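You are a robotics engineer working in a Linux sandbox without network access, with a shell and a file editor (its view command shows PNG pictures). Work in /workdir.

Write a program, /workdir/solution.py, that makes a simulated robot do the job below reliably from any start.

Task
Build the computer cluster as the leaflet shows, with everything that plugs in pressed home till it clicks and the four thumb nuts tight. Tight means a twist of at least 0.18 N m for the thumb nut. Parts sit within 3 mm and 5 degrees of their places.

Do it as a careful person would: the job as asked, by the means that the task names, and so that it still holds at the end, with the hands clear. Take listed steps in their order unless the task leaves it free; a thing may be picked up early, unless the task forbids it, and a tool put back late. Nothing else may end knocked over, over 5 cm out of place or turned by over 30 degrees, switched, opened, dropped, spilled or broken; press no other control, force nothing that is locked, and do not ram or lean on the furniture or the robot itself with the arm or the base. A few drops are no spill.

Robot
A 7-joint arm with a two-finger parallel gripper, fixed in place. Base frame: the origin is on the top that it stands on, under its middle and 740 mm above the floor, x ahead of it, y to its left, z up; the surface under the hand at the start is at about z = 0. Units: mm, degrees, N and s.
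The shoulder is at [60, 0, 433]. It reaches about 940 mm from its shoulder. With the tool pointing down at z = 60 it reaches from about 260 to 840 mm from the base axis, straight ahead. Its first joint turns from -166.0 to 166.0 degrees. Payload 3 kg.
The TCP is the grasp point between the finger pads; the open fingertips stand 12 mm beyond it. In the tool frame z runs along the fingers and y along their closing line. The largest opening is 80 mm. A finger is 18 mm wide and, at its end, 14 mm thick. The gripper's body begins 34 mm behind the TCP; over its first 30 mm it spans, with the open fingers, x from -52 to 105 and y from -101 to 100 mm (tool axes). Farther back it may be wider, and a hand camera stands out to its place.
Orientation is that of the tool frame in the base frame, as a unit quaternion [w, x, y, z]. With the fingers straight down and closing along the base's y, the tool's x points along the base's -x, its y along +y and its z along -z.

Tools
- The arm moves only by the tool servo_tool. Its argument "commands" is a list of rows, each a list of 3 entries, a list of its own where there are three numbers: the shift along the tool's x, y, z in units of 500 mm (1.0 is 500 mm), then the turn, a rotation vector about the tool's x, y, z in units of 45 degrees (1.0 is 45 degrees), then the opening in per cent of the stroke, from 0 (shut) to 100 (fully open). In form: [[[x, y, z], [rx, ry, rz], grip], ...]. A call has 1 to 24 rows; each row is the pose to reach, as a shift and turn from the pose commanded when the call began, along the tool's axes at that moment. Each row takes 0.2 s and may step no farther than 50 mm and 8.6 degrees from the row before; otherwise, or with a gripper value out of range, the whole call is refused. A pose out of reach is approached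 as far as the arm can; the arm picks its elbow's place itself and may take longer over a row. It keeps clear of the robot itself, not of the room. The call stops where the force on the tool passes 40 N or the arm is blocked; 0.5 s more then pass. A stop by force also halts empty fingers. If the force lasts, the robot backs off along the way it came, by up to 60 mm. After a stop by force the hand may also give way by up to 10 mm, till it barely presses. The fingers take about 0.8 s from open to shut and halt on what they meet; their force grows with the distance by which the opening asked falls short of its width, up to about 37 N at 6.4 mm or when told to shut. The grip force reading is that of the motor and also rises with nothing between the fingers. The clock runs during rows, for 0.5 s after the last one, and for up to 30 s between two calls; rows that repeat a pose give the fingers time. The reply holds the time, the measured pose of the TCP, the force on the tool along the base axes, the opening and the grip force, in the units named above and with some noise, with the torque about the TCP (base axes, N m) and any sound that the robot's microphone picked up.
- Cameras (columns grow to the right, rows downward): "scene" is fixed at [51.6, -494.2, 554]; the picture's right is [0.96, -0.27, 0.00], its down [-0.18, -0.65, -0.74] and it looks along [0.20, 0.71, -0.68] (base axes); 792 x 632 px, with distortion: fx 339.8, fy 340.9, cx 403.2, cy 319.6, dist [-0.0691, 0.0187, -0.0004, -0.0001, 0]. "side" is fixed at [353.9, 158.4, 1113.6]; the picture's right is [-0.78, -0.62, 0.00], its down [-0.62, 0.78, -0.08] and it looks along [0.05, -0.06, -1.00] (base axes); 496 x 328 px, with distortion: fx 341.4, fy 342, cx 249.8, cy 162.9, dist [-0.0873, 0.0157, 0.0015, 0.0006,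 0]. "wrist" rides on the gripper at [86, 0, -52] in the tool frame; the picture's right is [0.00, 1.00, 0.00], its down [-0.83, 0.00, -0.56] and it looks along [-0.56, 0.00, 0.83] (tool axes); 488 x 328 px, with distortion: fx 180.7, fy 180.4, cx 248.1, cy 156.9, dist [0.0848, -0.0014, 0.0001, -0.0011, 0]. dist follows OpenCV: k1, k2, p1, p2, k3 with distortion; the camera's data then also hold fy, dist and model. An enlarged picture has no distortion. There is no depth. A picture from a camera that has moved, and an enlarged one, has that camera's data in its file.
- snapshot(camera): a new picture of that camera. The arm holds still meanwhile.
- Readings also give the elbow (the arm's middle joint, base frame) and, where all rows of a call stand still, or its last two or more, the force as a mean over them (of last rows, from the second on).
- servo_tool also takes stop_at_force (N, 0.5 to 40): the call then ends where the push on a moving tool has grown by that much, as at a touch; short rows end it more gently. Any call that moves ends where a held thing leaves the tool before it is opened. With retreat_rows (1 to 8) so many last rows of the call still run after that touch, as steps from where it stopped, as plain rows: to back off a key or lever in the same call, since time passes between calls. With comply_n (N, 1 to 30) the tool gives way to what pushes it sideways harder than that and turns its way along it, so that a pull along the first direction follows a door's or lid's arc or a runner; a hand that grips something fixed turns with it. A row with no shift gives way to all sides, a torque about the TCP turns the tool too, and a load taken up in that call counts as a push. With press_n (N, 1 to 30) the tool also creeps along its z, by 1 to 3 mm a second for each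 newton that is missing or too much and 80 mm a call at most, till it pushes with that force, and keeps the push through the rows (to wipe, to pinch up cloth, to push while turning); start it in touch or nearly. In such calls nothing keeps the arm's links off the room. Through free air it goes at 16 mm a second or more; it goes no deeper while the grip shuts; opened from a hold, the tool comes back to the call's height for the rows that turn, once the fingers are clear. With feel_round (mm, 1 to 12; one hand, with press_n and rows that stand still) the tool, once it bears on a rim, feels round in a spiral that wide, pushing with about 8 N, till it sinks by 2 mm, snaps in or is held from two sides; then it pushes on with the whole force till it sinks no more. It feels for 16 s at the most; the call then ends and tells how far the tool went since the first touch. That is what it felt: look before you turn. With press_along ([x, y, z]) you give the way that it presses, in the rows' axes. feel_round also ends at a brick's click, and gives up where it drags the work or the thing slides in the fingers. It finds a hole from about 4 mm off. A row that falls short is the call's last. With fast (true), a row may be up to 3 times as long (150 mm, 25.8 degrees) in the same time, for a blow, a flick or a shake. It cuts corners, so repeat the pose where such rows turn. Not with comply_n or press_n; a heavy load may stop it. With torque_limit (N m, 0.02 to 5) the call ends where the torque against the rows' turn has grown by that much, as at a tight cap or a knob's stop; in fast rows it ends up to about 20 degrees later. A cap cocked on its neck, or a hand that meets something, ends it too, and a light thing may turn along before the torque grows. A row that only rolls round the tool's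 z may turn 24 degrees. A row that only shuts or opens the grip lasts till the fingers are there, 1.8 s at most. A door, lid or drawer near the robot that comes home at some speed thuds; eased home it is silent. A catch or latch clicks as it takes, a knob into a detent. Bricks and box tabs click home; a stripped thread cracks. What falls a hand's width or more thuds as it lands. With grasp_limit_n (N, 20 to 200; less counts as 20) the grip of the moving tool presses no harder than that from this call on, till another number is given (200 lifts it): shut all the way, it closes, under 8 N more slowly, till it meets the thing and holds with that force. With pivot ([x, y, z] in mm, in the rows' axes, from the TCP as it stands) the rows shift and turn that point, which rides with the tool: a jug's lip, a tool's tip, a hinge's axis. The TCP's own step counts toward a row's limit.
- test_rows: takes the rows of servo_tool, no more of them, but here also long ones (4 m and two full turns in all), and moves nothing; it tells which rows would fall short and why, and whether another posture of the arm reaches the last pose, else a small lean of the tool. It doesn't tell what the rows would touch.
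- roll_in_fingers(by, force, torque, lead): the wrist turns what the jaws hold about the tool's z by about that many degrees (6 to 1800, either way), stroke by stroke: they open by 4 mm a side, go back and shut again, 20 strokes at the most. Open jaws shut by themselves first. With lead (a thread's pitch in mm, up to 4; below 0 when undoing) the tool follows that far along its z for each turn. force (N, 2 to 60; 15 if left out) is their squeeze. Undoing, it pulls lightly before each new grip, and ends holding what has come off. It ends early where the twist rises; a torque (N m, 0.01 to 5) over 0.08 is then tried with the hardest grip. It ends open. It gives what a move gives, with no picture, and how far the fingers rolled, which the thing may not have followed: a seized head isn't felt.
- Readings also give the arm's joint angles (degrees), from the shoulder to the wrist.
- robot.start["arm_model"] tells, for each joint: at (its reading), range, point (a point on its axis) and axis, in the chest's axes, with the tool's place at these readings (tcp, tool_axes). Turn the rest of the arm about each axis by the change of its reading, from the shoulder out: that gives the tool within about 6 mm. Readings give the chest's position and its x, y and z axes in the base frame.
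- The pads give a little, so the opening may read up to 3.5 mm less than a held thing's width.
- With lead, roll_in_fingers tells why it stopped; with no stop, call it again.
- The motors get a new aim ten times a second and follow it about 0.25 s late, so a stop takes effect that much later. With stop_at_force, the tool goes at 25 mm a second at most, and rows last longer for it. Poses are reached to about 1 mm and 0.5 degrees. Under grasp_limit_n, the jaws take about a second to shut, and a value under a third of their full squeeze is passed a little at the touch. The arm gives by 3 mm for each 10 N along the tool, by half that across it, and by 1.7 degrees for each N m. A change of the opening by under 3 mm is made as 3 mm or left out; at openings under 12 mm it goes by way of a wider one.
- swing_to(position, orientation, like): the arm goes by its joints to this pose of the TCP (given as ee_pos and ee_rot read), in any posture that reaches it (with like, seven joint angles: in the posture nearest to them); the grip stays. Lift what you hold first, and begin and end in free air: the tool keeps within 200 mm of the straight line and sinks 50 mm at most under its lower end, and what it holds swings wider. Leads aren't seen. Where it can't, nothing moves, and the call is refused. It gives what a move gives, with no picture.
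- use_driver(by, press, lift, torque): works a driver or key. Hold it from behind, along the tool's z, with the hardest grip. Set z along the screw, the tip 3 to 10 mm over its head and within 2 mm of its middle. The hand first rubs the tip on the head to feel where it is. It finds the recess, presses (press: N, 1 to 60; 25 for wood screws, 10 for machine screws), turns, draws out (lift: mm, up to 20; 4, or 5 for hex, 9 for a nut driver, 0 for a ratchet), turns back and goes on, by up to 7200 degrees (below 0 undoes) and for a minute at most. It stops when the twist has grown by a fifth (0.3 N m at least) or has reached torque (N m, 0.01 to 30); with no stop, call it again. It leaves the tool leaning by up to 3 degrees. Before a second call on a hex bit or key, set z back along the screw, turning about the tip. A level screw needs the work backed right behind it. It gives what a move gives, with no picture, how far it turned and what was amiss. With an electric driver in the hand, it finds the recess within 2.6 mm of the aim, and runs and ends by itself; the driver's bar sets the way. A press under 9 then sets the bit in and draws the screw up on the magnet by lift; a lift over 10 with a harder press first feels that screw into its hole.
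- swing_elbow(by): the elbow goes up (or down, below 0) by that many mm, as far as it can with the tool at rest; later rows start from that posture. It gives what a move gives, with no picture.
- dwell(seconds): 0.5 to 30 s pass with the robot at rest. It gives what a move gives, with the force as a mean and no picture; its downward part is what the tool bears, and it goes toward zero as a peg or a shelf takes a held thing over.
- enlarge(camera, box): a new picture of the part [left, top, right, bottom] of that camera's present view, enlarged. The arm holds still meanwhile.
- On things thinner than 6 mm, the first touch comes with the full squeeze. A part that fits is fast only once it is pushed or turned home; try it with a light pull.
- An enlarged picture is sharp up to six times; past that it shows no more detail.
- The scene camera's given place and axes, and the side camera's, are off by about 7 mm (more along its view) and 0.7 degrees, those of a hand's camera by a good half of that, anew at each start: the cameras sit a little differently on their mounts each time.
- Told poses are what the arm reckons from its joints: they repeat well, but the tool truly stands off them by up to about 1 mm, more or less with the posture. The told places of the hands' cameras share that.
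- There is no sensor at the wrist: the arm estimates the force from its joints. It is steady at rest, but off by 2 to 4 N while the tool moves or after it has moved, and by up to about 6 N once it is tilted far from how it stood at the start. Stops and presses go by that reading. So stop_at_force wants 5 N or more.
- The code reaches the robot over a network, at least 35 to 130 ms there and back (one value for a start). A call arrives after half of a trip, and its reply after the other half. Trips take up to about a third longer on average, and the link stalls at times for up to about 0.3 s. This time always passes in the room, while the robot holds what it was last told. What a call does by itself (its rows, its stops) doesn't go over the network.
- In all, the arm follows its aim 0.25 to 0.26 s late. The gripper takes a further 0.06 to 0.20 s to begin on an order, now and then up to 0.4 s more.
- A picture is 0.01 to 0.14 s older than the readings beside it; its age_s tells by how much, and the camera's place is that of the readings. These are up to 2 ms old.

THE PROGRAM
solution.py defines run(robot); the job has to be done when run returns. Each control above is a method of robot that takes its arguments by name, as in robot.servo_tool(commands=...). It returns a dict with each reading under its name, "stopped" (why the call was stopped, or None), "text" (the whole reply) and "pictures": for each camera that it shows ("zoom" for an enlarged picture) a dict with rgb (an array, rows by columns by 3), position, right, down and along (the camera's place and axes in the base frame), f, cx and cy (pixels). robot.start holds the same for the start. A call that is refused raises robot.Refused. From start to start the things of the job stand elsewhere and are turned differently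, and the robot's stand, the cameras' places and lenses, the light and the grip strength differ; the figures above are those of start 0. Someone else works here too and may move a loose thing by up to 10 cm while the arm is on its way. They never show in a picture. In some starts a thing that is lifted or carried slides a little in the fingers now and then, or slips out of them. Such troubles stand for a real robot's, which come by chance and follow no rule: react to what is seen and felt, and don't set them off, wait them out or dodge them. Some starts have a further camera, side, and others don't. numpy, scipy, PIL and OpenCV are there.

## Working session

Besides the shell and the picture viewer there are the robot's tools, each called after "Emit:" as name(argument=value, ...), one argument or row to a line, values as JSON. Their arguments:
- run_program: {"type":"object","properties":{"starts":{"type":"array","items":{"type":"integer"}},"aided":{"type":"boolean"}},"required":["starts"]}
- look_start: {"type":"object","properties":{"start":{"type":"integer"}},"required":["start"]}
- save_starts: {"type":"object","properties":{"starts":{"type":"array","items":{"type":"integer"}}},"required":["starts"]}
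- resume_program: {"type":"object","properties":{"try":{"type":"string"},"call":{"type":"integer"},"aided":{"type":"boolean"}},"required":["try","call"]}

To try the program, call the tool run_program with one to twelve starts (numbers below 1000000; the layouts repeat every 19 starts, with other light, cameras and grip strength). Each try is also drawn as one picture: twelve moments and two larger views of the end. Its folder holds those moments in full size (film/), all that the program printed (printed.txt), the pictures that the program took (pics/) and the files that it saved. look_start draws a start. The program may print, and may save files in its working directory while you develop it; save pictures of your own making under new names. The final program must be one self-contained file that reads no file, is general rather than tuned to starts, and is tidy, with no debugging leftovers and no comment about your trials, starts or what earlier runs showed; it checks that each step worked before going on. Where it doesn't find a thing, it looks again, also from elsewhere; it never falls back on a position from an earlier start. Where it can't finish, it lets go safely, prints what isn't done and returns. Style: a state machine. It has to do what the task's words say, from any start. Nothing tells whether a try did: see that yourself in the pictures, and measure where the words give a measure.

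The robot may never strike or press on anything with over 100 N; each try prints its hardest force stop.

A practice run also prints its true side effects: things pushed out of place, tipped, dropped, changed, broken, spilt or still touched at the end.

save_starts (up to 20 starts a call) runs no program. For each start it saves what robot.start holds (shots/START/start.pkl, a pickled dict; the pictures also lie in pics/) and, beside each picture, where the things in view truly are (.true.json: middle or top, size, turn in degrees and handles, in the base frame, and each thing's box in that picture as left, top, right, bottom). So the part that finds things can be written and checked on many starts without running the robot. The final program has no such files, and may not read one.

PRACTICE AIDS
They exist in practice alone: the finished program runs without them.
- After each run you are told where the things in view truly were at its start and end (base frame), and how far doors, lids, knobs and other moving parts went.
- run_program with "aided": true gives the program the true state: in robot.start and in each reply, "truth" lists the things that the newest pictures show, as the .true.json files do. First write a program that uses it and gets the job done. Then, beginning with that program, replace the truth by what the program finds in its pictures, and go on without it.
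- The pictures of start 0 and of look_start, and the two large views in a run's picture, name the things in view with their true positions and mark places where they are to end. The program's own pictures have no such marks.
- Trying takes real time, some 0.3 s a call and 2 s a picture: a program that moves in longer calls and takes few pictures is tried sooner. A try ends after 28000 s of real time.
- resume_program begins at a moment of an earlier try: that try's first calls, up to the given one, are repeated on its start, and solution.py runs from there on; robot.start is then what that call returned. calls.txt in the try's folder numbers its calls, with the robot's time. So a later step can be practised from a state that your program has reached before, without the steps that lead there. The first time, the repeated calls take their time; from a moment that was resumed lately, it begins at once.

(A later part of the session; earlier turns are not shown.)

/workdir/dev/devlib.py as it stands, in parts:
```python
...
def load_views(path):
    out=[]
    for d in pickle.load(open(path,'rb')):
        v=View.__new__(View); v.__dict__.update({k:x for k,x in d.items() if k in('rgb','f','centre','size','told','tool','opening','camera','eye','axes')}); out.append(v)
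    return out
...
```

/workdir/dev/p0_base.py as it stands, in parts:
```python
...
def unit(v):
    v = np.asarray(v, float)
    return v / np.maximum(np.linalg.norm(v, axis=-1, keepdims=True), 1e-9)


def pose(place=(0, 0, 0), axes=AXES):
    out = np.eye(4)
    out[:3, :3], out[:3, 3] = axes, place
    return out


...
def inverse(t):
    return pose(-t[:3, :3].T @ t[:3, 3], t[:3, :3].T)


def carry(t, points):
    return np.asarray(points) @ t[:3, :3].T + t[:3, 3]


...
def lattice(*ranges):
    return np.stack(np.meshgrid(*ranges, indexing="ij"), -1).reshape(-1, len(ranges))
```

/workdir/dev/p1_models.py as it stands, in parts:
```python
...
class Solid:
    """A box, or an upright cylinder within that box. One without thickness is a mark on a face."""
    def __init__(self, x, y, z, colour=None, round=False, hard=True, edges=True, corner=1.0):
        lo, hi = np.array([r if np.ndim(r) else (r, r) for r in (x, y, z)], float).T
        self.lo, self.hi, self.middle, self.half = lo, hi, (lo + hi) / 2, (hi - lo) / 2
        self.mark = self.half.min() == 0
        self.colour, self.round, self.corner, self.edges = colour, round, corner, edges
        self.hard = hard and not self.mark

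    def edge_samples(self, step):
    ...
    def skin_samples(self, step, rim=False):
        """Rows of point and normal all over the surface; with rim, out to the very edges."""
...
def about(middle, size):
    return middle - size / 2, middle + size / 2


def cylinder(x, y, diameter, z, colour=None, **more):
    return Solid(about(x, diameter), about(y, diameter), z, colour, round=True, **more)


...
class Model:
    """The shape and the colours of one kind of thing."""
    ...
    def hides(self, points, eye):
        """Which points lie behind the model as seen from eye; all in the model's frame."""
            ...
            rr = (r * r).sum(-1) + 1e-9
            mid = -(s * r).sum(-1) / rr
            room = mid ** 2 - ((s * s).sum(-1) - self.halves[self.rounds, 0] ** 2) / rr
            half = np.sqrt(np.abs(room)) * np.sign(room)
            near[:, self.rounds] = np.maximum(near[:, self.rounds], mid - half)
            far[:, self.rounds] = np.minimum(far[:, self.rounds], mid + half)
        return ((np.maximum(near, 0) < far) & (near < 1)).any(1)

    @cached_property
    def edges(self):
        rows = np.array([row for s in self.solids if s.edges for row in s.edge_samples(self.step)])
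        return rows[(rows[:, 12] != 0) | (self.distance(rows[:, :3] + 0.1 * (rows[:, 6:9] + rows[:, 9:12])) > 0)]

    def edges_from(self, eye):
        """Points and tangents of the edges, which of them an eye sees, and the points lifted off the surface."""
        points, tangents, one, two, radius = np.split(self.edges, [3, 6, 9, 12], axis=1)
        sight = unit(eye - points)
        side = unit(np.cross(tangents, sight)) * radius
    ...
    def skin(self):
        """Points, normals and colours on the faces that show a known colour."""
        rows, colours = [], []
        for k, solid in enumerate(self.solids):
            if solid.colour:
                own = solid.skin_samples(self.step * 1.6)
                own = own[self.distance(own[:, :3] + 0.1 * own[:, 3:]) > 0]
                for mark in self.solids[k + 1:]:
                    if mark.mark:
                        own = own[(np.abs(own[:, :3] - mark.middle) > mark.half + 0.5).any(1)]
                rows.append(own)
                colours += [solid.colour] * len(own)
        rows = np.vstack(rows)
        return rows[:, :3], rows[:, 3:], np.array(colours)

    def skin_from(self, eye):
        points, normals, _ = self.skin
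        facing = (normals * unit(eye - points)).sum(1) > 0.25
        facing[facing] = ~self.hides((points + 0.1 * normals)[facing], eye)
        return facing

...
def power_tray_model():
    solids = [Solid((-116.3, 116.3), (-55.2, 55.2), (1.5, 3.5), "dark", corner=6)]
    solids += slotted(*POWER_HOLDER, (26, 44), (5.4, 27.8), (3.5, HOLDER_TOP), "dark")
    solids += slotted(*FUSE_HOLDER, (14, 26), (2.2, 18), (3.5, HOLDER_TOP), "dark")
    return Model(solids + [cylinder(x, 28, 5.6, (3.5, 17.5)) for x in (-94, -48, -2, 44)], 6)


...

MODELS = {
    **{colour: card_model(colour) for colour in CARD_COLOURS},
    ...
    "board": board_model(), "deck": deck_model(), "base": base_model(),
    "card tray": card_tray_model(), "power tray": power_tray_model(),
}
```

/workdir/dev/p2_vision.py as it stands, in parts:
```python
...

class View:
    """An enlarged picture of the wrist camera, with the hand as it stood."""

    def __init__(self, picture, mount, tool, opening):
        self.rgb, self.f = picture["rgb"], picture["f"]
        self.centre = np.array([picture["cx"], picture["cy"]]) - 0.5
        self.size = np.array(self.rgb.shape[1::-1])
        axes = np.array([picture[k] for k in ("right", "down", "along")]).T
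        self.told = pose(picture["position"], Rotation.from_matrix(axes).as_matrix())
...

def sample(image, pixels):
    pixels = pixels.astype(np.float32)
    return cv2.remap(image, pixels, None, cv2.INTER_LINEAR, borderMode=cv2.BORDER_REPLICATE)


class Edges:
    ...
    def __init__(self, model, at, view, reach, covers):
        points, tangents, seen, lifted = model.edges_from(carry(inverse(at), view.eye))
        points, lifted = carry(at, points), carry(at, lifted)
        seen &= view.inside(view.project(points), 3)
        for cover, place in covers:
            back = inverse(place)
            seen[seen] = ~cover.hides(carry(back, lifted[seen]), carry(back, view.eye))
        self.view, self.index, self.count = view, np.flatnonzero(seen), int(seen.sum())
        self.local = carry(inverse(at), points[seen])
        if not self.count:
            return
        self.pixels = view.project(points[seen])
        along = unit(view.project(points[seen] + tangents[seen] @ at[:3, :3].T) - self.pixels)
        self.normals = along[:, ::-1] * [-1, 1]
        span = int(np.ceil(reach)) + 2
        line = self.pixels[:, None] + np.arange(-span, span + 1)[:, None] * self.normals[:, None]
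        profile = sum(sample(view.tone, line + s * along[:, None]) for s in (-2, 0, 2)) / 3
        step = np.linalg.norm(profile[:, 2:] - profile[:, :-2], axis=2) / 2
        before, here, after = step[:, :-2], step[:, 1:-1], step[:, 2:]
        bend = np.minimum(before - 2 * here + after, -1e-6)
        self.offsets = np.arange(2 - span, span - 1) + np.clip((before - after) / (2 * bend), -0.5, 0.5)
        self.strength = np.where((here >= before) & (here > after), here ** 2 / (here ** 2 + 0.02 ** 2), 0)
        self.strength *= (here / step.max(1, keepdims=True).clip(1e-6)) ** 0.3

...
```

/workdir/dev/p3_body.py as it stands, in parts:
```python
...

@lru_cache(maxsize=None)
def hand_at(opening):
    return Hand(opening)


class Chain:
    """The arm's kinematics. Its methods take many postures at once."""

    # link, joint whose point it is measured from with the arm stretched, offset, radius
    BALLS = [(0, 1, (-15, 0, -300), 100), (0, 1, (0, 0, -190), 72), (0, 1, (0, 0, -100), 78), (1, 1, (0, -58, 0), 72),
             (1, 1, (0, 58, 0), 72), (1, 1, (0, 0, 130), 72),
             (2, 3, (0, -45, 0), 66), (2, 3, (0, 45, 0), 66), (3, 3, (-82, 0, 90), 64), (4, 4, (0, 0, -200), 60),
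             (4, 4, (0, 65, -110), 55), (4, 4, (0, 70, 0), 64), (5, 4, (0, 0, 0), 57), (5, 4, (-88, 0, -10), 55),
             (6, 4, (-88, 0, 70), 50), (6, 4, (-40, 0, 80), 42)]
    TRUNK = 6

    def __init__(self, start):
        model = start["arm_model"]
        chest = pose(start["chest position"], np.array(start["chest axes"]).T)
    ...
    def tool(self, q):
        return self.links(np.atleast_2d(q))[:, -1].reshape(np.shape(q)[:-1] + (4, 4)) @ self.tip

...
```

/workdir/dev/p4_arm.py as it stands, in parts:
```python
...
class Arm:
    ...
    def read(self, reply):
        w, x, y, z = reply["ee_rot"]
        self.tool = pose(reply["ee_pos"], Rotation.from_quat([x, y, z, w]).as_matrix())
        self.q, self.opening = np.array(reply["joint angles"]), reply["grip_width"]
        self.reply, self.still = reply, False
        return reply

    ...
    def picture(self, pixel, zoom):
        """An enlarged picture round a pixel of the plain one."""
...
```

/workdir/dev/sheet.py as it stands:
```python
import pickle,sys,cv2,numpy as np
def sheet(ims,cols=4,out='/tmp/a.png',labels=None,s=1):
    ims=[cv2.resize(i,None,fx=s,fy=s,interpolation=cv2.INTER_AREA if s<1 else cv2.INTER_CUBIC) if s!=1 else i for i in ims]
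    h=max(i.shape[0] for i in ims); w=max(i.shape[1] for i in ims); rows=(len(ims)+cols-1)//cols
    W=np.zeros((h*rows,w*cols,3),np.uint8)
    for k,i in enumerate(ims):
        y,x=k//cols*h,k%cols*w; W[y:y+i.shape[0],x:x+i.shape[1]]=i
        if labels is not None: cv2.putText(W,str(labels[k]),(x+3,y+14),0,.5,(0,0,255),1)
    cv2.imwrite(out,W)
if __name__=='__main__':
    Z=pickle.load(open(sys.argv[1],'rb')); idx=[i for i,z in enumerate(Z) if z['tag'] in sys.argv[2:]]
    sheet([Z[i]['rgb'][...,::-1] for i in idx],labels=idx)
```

View /tmp/a.png

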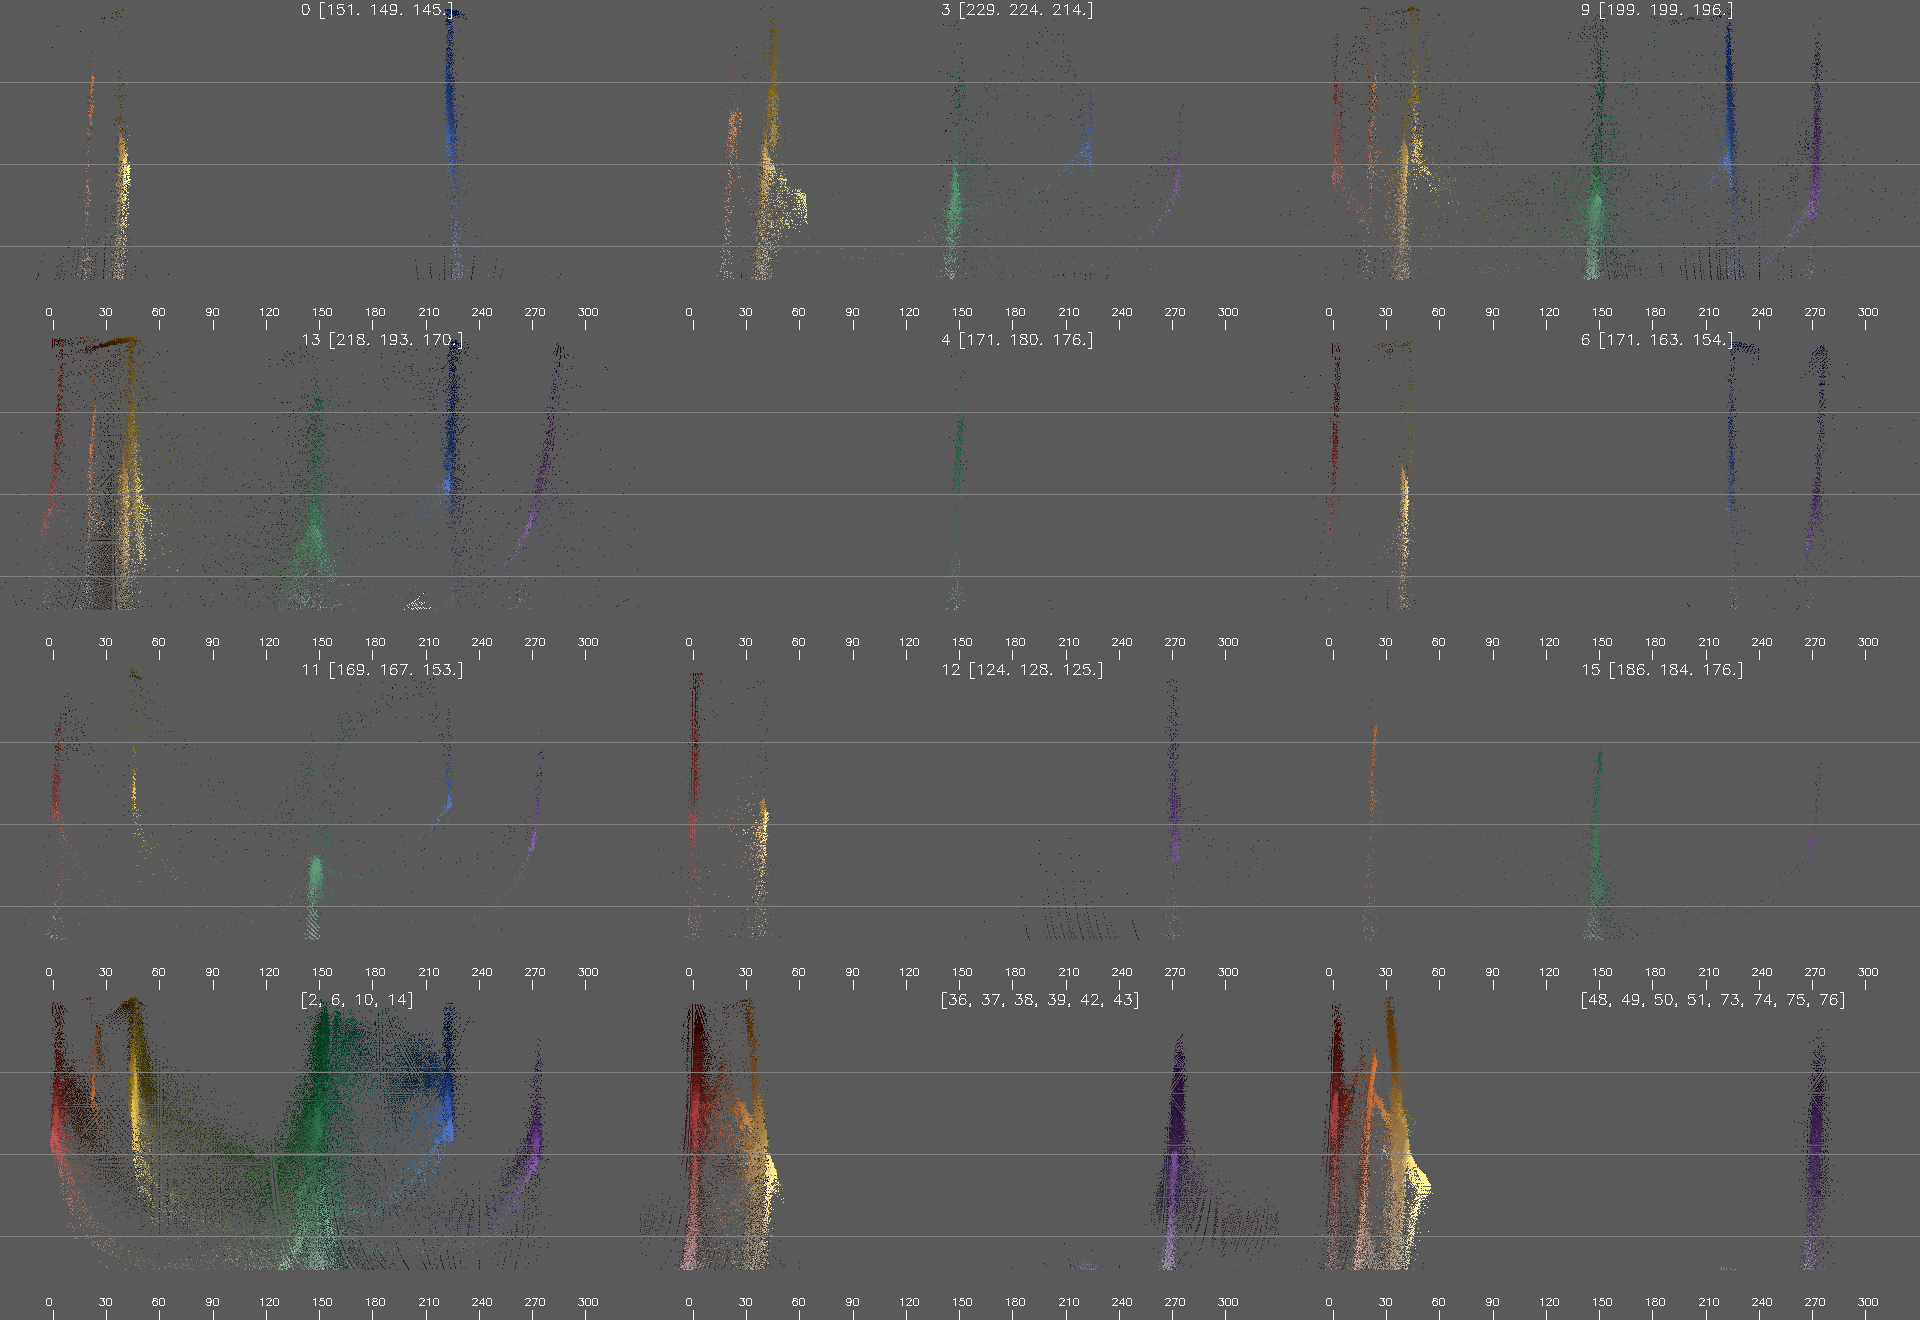

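```bash
cd /workdir/dev; python3 - <<'E'
s=open('p2_vision.py').read()
a=s.index('class View:'); b=s.index('def sample(')
s=s[:a]+'''# hue, saturation and brightness against the table's, each from and to
COLOURS = {
    "red": ((-14, 11), (0.35, 9), (0.08, 9)), "orange": ((14, 31), (0.33, 9), (0.35, 9)),
    "brass": ((32, 66), (0.26, 0.72), (0.3, 9)), "yellow": ((42, 62), (0.48, 9), (0.1, 9)),
    "green": ((130, 172), (0.2, 9), (0.12, 9)), "blue": ((210, 238), (0.36, 9), (0.1, 9)),
    "purple": ((256, 297), (0.28, 9), (0.1, 9)), "black": (None, (-1, 9), (-1, 0.3)),
    "dark": (None, (-1, 0.36), (-1, 0.56)), "steel": ((190, 260), (0.04, 0.3), (0.4, 1.2)),
    "pale": (None, (-1, 0.22), (0.45, 9)),
}
LOOKS_LIKE = {"yellow": ("brass",), "brass": ("yellow", "orange"), "grille": ("black", "print"), "dark": ("black",),
              "black": ("print",)}


def within(value, bounds, soft):
    return np.clip(np.minimum(value - bounds[0], bounds[1] - value) / soft + 0.5, 0, 1)


class View:
    """An enlarged picture of the wrist camera, with the hand as it stood."""

    def __init__(self, picture, mount, tool, opening):
        self.rgb, self.f = picture["rgb"], picture["f"]
        self.centre = np.array([picture["cx"], picture["cy"]]) - 0.5
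        self.size = np.array(self.rgb.shape[1::-1])
        axes = np.array([picture[k] for k in ("right", "down", "along")]).T
        self.told = pose(picture["position"], Rotation.from_matrix(axes).as_matrix())
        self.tool, self.hand = tool, hand_at(round(opening, 1))
        self.aim(mount)
        self.expect(np.full(3, 180.0), [])

    def aim(self, mount):
        """Takes account of how the camera truly sits on its mount."""
        self.camera = self.told @ mount
        self.eye, self.axes = self.camera[:3, 3], self.camera[:3, :3]

    def expect(self, white, known):
        """Sets the table's colour, and the things whose colours are not to count for any other."""
        self.white, self.known, self.maps = white, known, {}

    def project(self, points):
        c = (points - self.eye) @ self.axes
        return c[..., :2] / np.maximum(c[..., 2:], 1) * self.f + self.centre

    def inside(self, pixels, margin=2):
        return ((pixels >= margin) & (pixels <= self.size - 1 - margin)).all(-1)

    def ground(self, pixels, z):
        """Where the rays through these pixels meet the level z."""
        ray = np.insert((pixels - self.centre) / self.f, 2, 1, axis=-1) @ self.axes.T
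        return self.eye + ray * ((z - self.eye[2]) / np.minimum(ray[..., 2:], -1e-3))

    def scale(self, point):
        """Pixels to the mm at a point."""
        return self.f / max((point - self.eye) @ self.axes[:, 2], 20)

    def outline(self, shapes, grow):
        """A mask of convex shapes, each given by its corners."""
        mask = np.zeros(self.rgb.shape[:2], np.uint8)
        for corners in shapes:
            if ((corners - self.eye) @ self.axes[:, 2]).min() > 10:
                cv2.fillConvexPoly(mask, cv2.convexHull(self.project(corners).round().astype(np.int32)), 1)
        return cv2.dilate(mask, np.ones((2 * int(grow) + 1,) * 2, np.uint8))

    @cached_property
    def tone(self):
        return cv2.GaussianBlur(np.log(self.rgb.astype(np.float32) + 40), (0, 0), 0.7)

    def layer(self, name, level=0):
        """How much each pixel is clear of the hand, or has some colour, or the edges' directions; halved level times."""
        if (name, level) not in self.maps:
            if name == "edges":
                found = self.edge_layer(level)
            elif level:
                found = cv2.pyrDown(self.layer(name, level - 1))
            elif name == "clear":
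                fingers = [carry(self.tool, finger.corners) for finger in self.hand.fingers]
                found = 1 - self.outline(fingers, 2 + 3 * self.scale(self.tool[:3, 3])).astype(np.float32)
            else:
                found = self.colour_layer(name)
            self.maps[name, level] = found
        return self.maps[name, level]

    def edge_layer(self, level):
        tone = self.tone
        for _ in range(level):
            tone = cv2.pyrDown(tone)
        x, y = (cv2.Sobel(tone, -1, *order, scale=1 / 8) for order in ((1, 0), (0, 1)))
        doubled = np.dstack([(x * x - y * y).sum(2), 2 * (x * y).sum(2)])
        doubled /= np.linalg.norm(doubled, axis=2, keepdims=True) + (0.025 * 1.3 ** level) ** 2
        return cv2.GaussianBlur(doubled, (0, 0), 0.8)

    def colour_layer(self, name):
        balanced = cv2.GaussianBlur((self.rgb + np.float32(2)) / self.white.astype(np.float32), (0, 0), 0.6)
        hue, saturation, brightness = cv2.split(cv2.cvtColor(balanced, cv2.COLOR_RGB2HSV))
        scale = self.scale(self.ground(self.size / 2, 10))
        if name == "grille":
            return np.maximum(self.layer("black"), self.layer("print"))
        if name == "print":
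            paper = cv2.morphologyEx(brightness, cv2.MORPH_CLOSE, np.ones((2 * int(scale + 1) + 1,) * 2, np.uint8))
            ink = within(1 - brightness / paper, (0.14, 9), 0.1) * (paper > 0.5) * (saturation < 0.25)
            found = within(cv2.GaussianBlur(ink, (0, 0), 2 * scale), (0.17, 9), 0.2)
        else:
            hues, saturations, brightnesses = COLOURS[name]
            found = within(saturation, saturations, 0.4 * saturations[0] if hues else 0.1) * within(brightness, brightnesses, 0.1)
            if hues:
                found *= within((hue + 30) % 360 - 30, hues, 5)
        shapes = [carry(thing.at, solid.corners) for thing in self.known for solid in thing.model.solids
                  if solid.colour == name or name in LOOKS_LIKE.get(solid.colour, ()) and solid.half[2] > 1.5]
        return (found * self.layer("clear") * (1 - self.outline(shapes, 1 + scale))).astype(np.float32)


'''+s[b:]
s=s.replace("""    pixels = pixels.astype(np.float32)
    return cv2.remap(image, pixels, None, cv2.INTER_LINEAR, borderMode=cv2.BORDER_REPLICATE)""","""    return cv2.remap(image, pixels.astype(np.float32), None, cv2.INTER_LINEAR, borderMode=border)""").replace("def sample(image, pixels):","def sample(image, pixels, border=cv2.BORDER_REPLICATE):")
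s=s.replace("""        for cover, place in covers:
            back = inverse(place)""","""        for cover, place in [(view.hand, view.tool), *covers]:
            back = inverse(place)""")
s=s.rstrip()+'''


def likeness(model, poses, views, grain, edges=True):
    """How well the model, in each of many nearby poses, explains the pictures; grain is the mm that don't matter."""
    met, seen = np.zeros((2, 2, len(poses)))
    middles = poses[:, :3, :3] @ model.middle + poses[:, :3, 3]
    for view in views:
        scale = view.scale(middles.mean(0))
        rows = np.flatnonzero(view.inside(view.project(middles), -0.6 * model.radius * scale))
        if not len(rows):
            continue
        scale = view.scale(middles[rows].mean(0))
        level = int(np.clip(np.round(np.log2(grain * scale / 1.6)), 0, 5))
        sight = unit(view.eye - middles[rows].mean(0)) @ poses[rows[0], :3, :3]
        rims, tangents, patches = model.look_from(tuple(np.round(sight * 5)), 60 if edges else 8)
        lens = (np.array([[view.f, 0, view.centre[0]], [0, view.f, view.centre[1]], [0, 0, 2 ** level]])
                @ inverse(view.camera)[:3] @ poses[rows]).astype(np.float32)

        def project(points):
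            c = points @ lens[:, :, :3].transpose(0, 2, 1) + lens[:, None, :, 3]
            return c[..., :2] / np.maximum(c[..., 2:], 1)

        for name, points, weight in patches:
            pixels = project(points)
            met[0, rows] += weight * sample(view.layer(name, level), pixels, cv2.BORDER_CONSTANT).mean(1)
            seen[0, rows] += weight * sample(view.layer("clear", level), pixels, cv2.BORDER_CONSTANT).mean(1)
        if edges:
            pixels = project(rims)
            x, y = np.moveaxis(project(rims + tangents) - pixels, -1, 0)
            found = sample(view.layer("edges", level), pixels)
            clear = sample(view.layer("clear", level), pixels, cv2.BORDER_CONSTANT)
            aligned = (found[..., 0] * (y * y - x * x) - found[..., 1] * 2 * x * y) / (x * x + y * y + 1e-6)
            met[1, rows] += (clear * aligned).mean(1)
            seen[1, rows] += clear.mean(1)
    colour, outline = met / (seen + 0.15)
    return np.sqrt(colour * outline.clip(0)) if edges else colour


def polish(model, at, views, scatter, grain, cost=lambda poses: 0):
    """Improves a pose by rounds of random trials; scatter holds the mm and degrees of the first, in the base's axes."""
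    random, scatter = np.random.default_rng(0), np.array(scatter, float)
    for _ in range(6):
        trials = random.normal(size=(160, 6)) * scatter * np.minimum(np.arange(160), 1)[:, None]
        poses = nudged(at, model.middle, trials)
        scores = likeness(model, poses, views, grain) - cost(poses)
        best = trials[np.argsort(-scores)[:14]]
        at = nudged(at, model.middle, best[:6].mean(0, keepdims=True))[0]
        scatter, grain = 0.35 * scatter + 0.65 * best.std(0), grain * 0.85
    return at


def nudged(at, middle, twists):
    """Many poses: at, shifted along the base's axes and turned about them through its point middle."""
    poses = np.tile(at, (len(twists), 1, 1))
    poses[:, :3, :3] = Rotation.from_rotvec(twists[:, 3:], degrees=True).as_matrix() @ at[:3, :3]
    poses[:, :3, 3] = carry(at, middle) + twists[:, :3] - poses[:, :3, :3] @ middle
    return poses


'''
open('p2_vision.py','w').write(s)
s=open('p1_models.py').read()
s=s.replace("""        self.hard = hard and not self.mark
""","""        self.hard, self.corners = hard and not self.mark, lattice(*zip(lo, hi))
""")
a=s.index("    def skin_from"); b=s.index("    @cached_property\n    def shell")
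s=s[:a]+'''    @lru_cache(maxsize=None)
    def look_from(self, direction, most):
        """What shows from a direction: edge points, their tangents, and patches as colour, points and weight."""
        def thinned(rows, count):
            return np.float32(rows[np.random.default_rng(0).permutation(len(rows))[:count]])

        eye = self.middle + unit(direction) * (300 + 2 * self.radius)
        rims, tangents, seen, _ = self.edges_from(eye)
        rims, tangents = np.hsplit(thinned(np.c_[rims, tangents][seen], int(most * (1 + self.radius / 60))), 2)
        points, normals, colours = self.skin
        seen = (normals * unit(eye - points)).sum(1) > 0.25
        seen[seen] = ~self.hides((points + 0.1 * normals)[seen], eye)
        names, counts = np.unique(colours[seen], return_counts=True)
        weights = np.minimum(counts, 12) * np.where(names == "pale", 0.4, 1.0) * counts ** 0.25
        return rims, tangents, [(name, thinned(points[seen & (colours == name)], int(most * weight) + 2), weight)
                                for name, weight in zip(names, weights / max(weights.sum(), 1))]

'''+s[b:]
s=s.replace('''MODELS = {''','''def leaflet_model():
    """An A3 sheet; y runs up from the middle of its lower edge."""
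    cells = [Solid((x, x + 101), (93, 268), 0, corner=3) for x in (-202, -101, 0, 101)]
    drawings = [Solid(about(x, 30), about(y, 14), 0, "green", edges=False) for x, y in ((-48, 222), (52, 208), (153, 208))]
    return Model([Solid((-210, 210), (0, 297), (-2, 0), "pale"), Solid((-202, 202), (8, 181), 0), *cells, *drawings,
                  Solid((39, 158), (13, 84), 0), *(cylinder(x, y, 10, 0, "brass") for x, y in lattice([47, 150], [20, 77]))], 12)


MODELS = {''').replace('''"power tray": power_tray_model(),''','''"power tray": power_tray_model(), "leaflet": leaflet_model(),''')
s=s.replace("""            if solid.colour:
                own = solid.skin_samples(self.step * 1.6)""","""            if solid.colour:
                own = solid.skin_samples(self.step * 1.4)""")
open('p1_models.py','w').write(s)
s=open('devlib.py').read()
s=s.replace("out.append(v)","v.hand=hand_at(round(d.get('opening',80),1)); v.expect(d.get('white',np.full(3,180.)),[]); out.append(v)")
open('devlib.py','w').write(s)
E
cat > /tmp/t2.py <<'E'
import sys; sys.path.insert(0,'/workdir/dev')
from devlib import *
ims=[]
for st,i,w in ((3,6,[229,224,214]),(9,6,[199,199,196]),(0,4,[165,163,158]),(13,0,[218,193,170])):
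    v=load_views(f'/workdir/runs/007_start{st}/wide.pkl')[i]; v.expect(np.array(w,float),[])
    ims.append(v.rgb[...,::-1])
    for a in (('steel','dark','black'),('print','brass','yellow')): ims.append((np.dstack([v.layer(n) for n in a])*255).astype('u1'))
    e=v.layer('edges',1); ims.append(cv2.resize(cv2.cvtColor(np.dstack([np.degrees(np.arctan2(e[...,1],e[...,0]))%360,1+0*e[...,0],np.linalg.norm(e,axis=2)*255]).astype('f'),cv2.COLOR_HSV2BGR).astype('u1'),(488,328)))
sheet(ims,4)
E
python3 /tmp/t2.py
```

```text
(no output)
```

View /tmp/a.png

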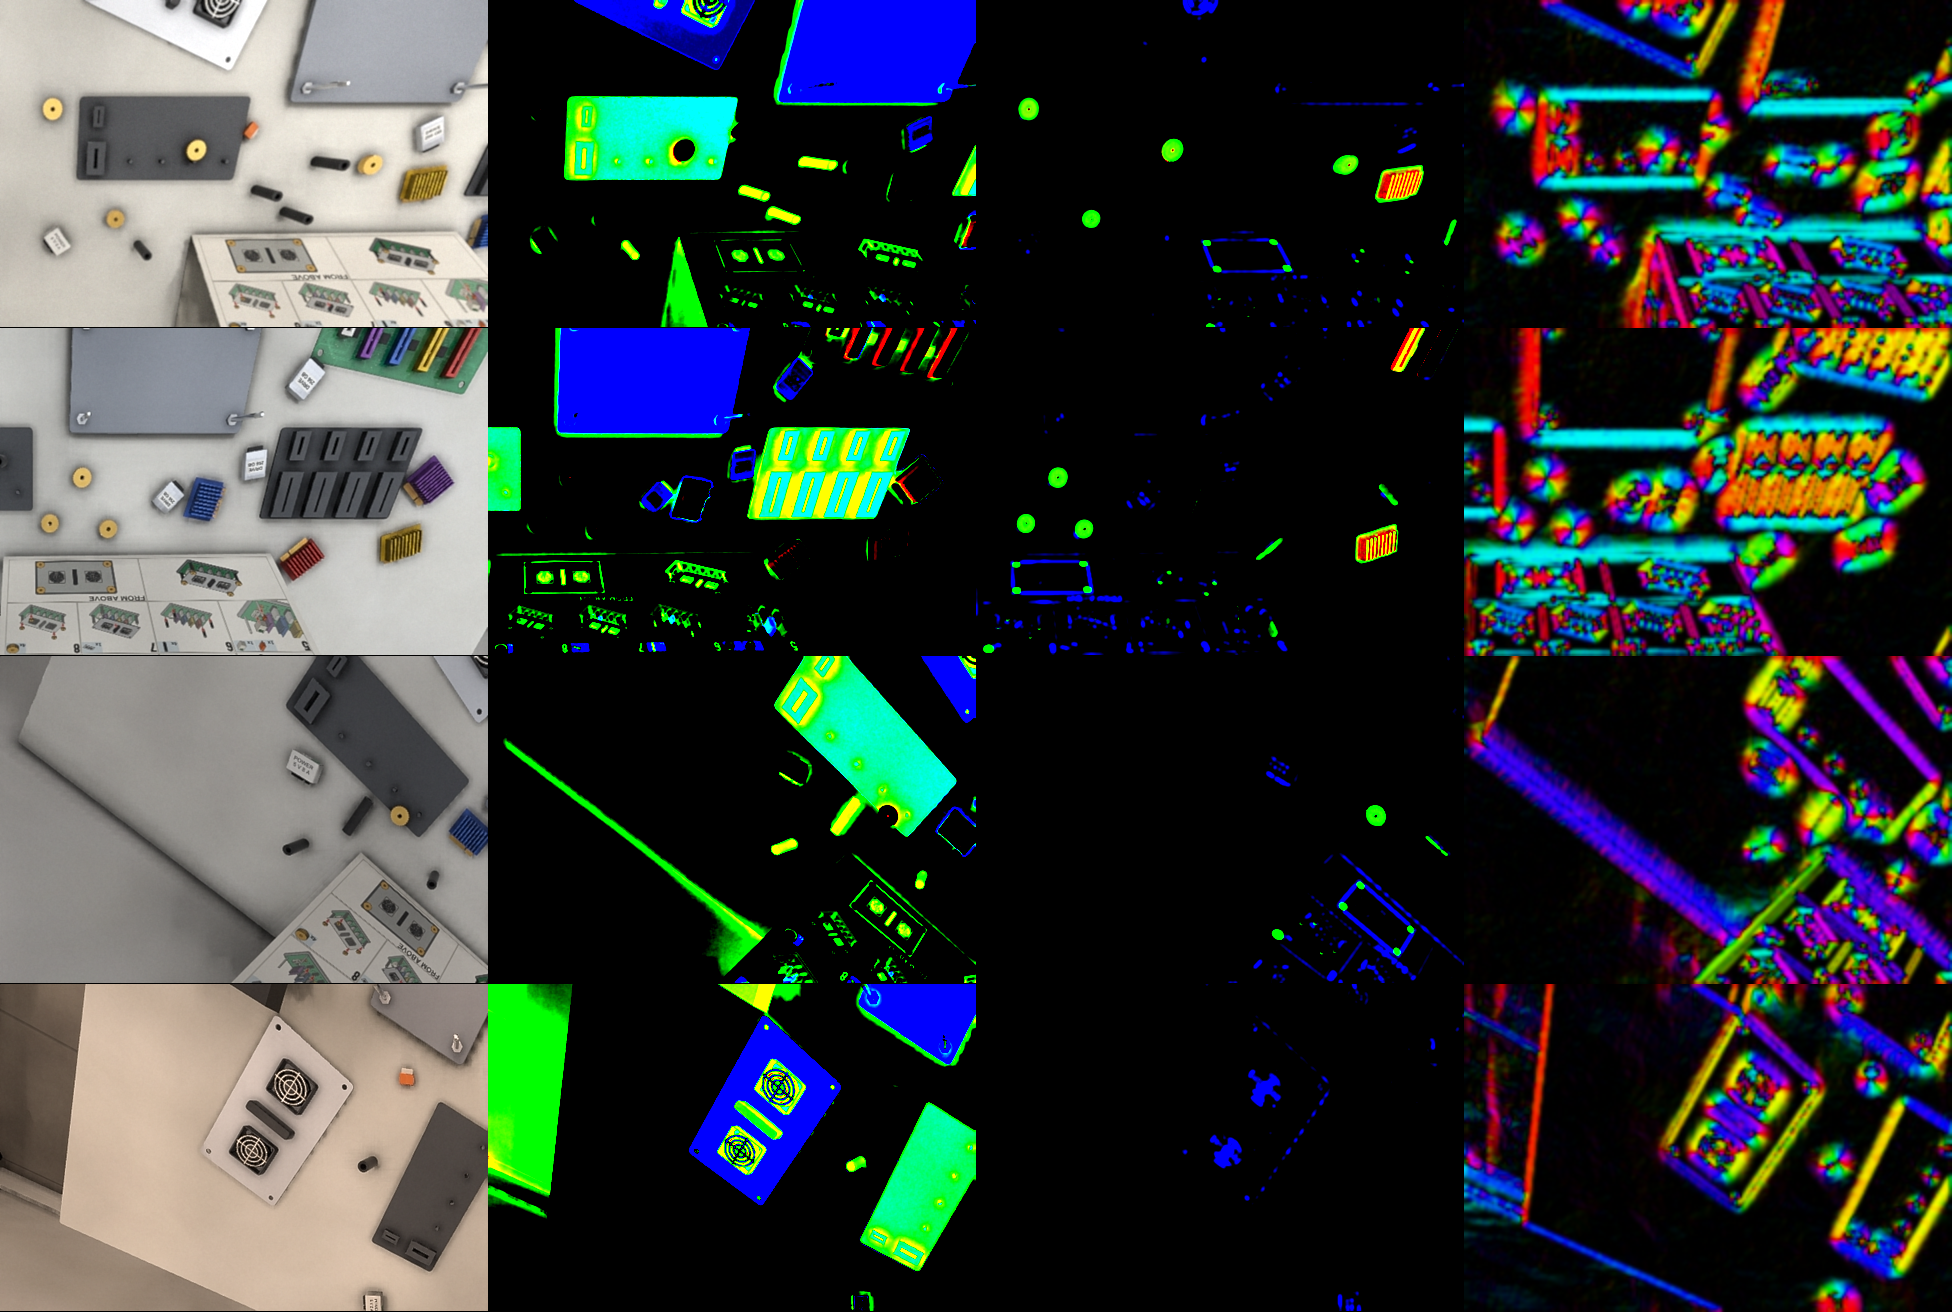

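```bash
cd /workdir && ls dev runs | head -100 && wc -l dev/*.py
```

```text
dev:
build.py
calib0.py
devlib.py
exp_lib.py
grid.py
kin0.py
leaflet.png
meas.py
p0_base.py
p1_models.py
p2_vision.py
p3_body.py
p4_arm.py
shape.py
sheet.py
x8.npy
x_wide.py

runs:
002_start1
003_start3
004_start3
005_start5
006_start8
006_start9
007_start0
007_start13
007_start3
007_start9
    6 dev/build.py
   44 dev/calib0.py
   25 dev/devlib.py
   37 dev/exp_lib.py
   20 dev/grid.py
   26 dev/kin0.py
   16 dev/meas.py
   91 dev/p0_base.py
  254 dev/p1_models.py
  248 dev/p2_vision.py
  145 dev/p3_body.py
   84 dev/p4_arm.py
   44 dev/shape.py
   12 dev/sheet.py
   15 dev/x_wide.py
 1067 total
```

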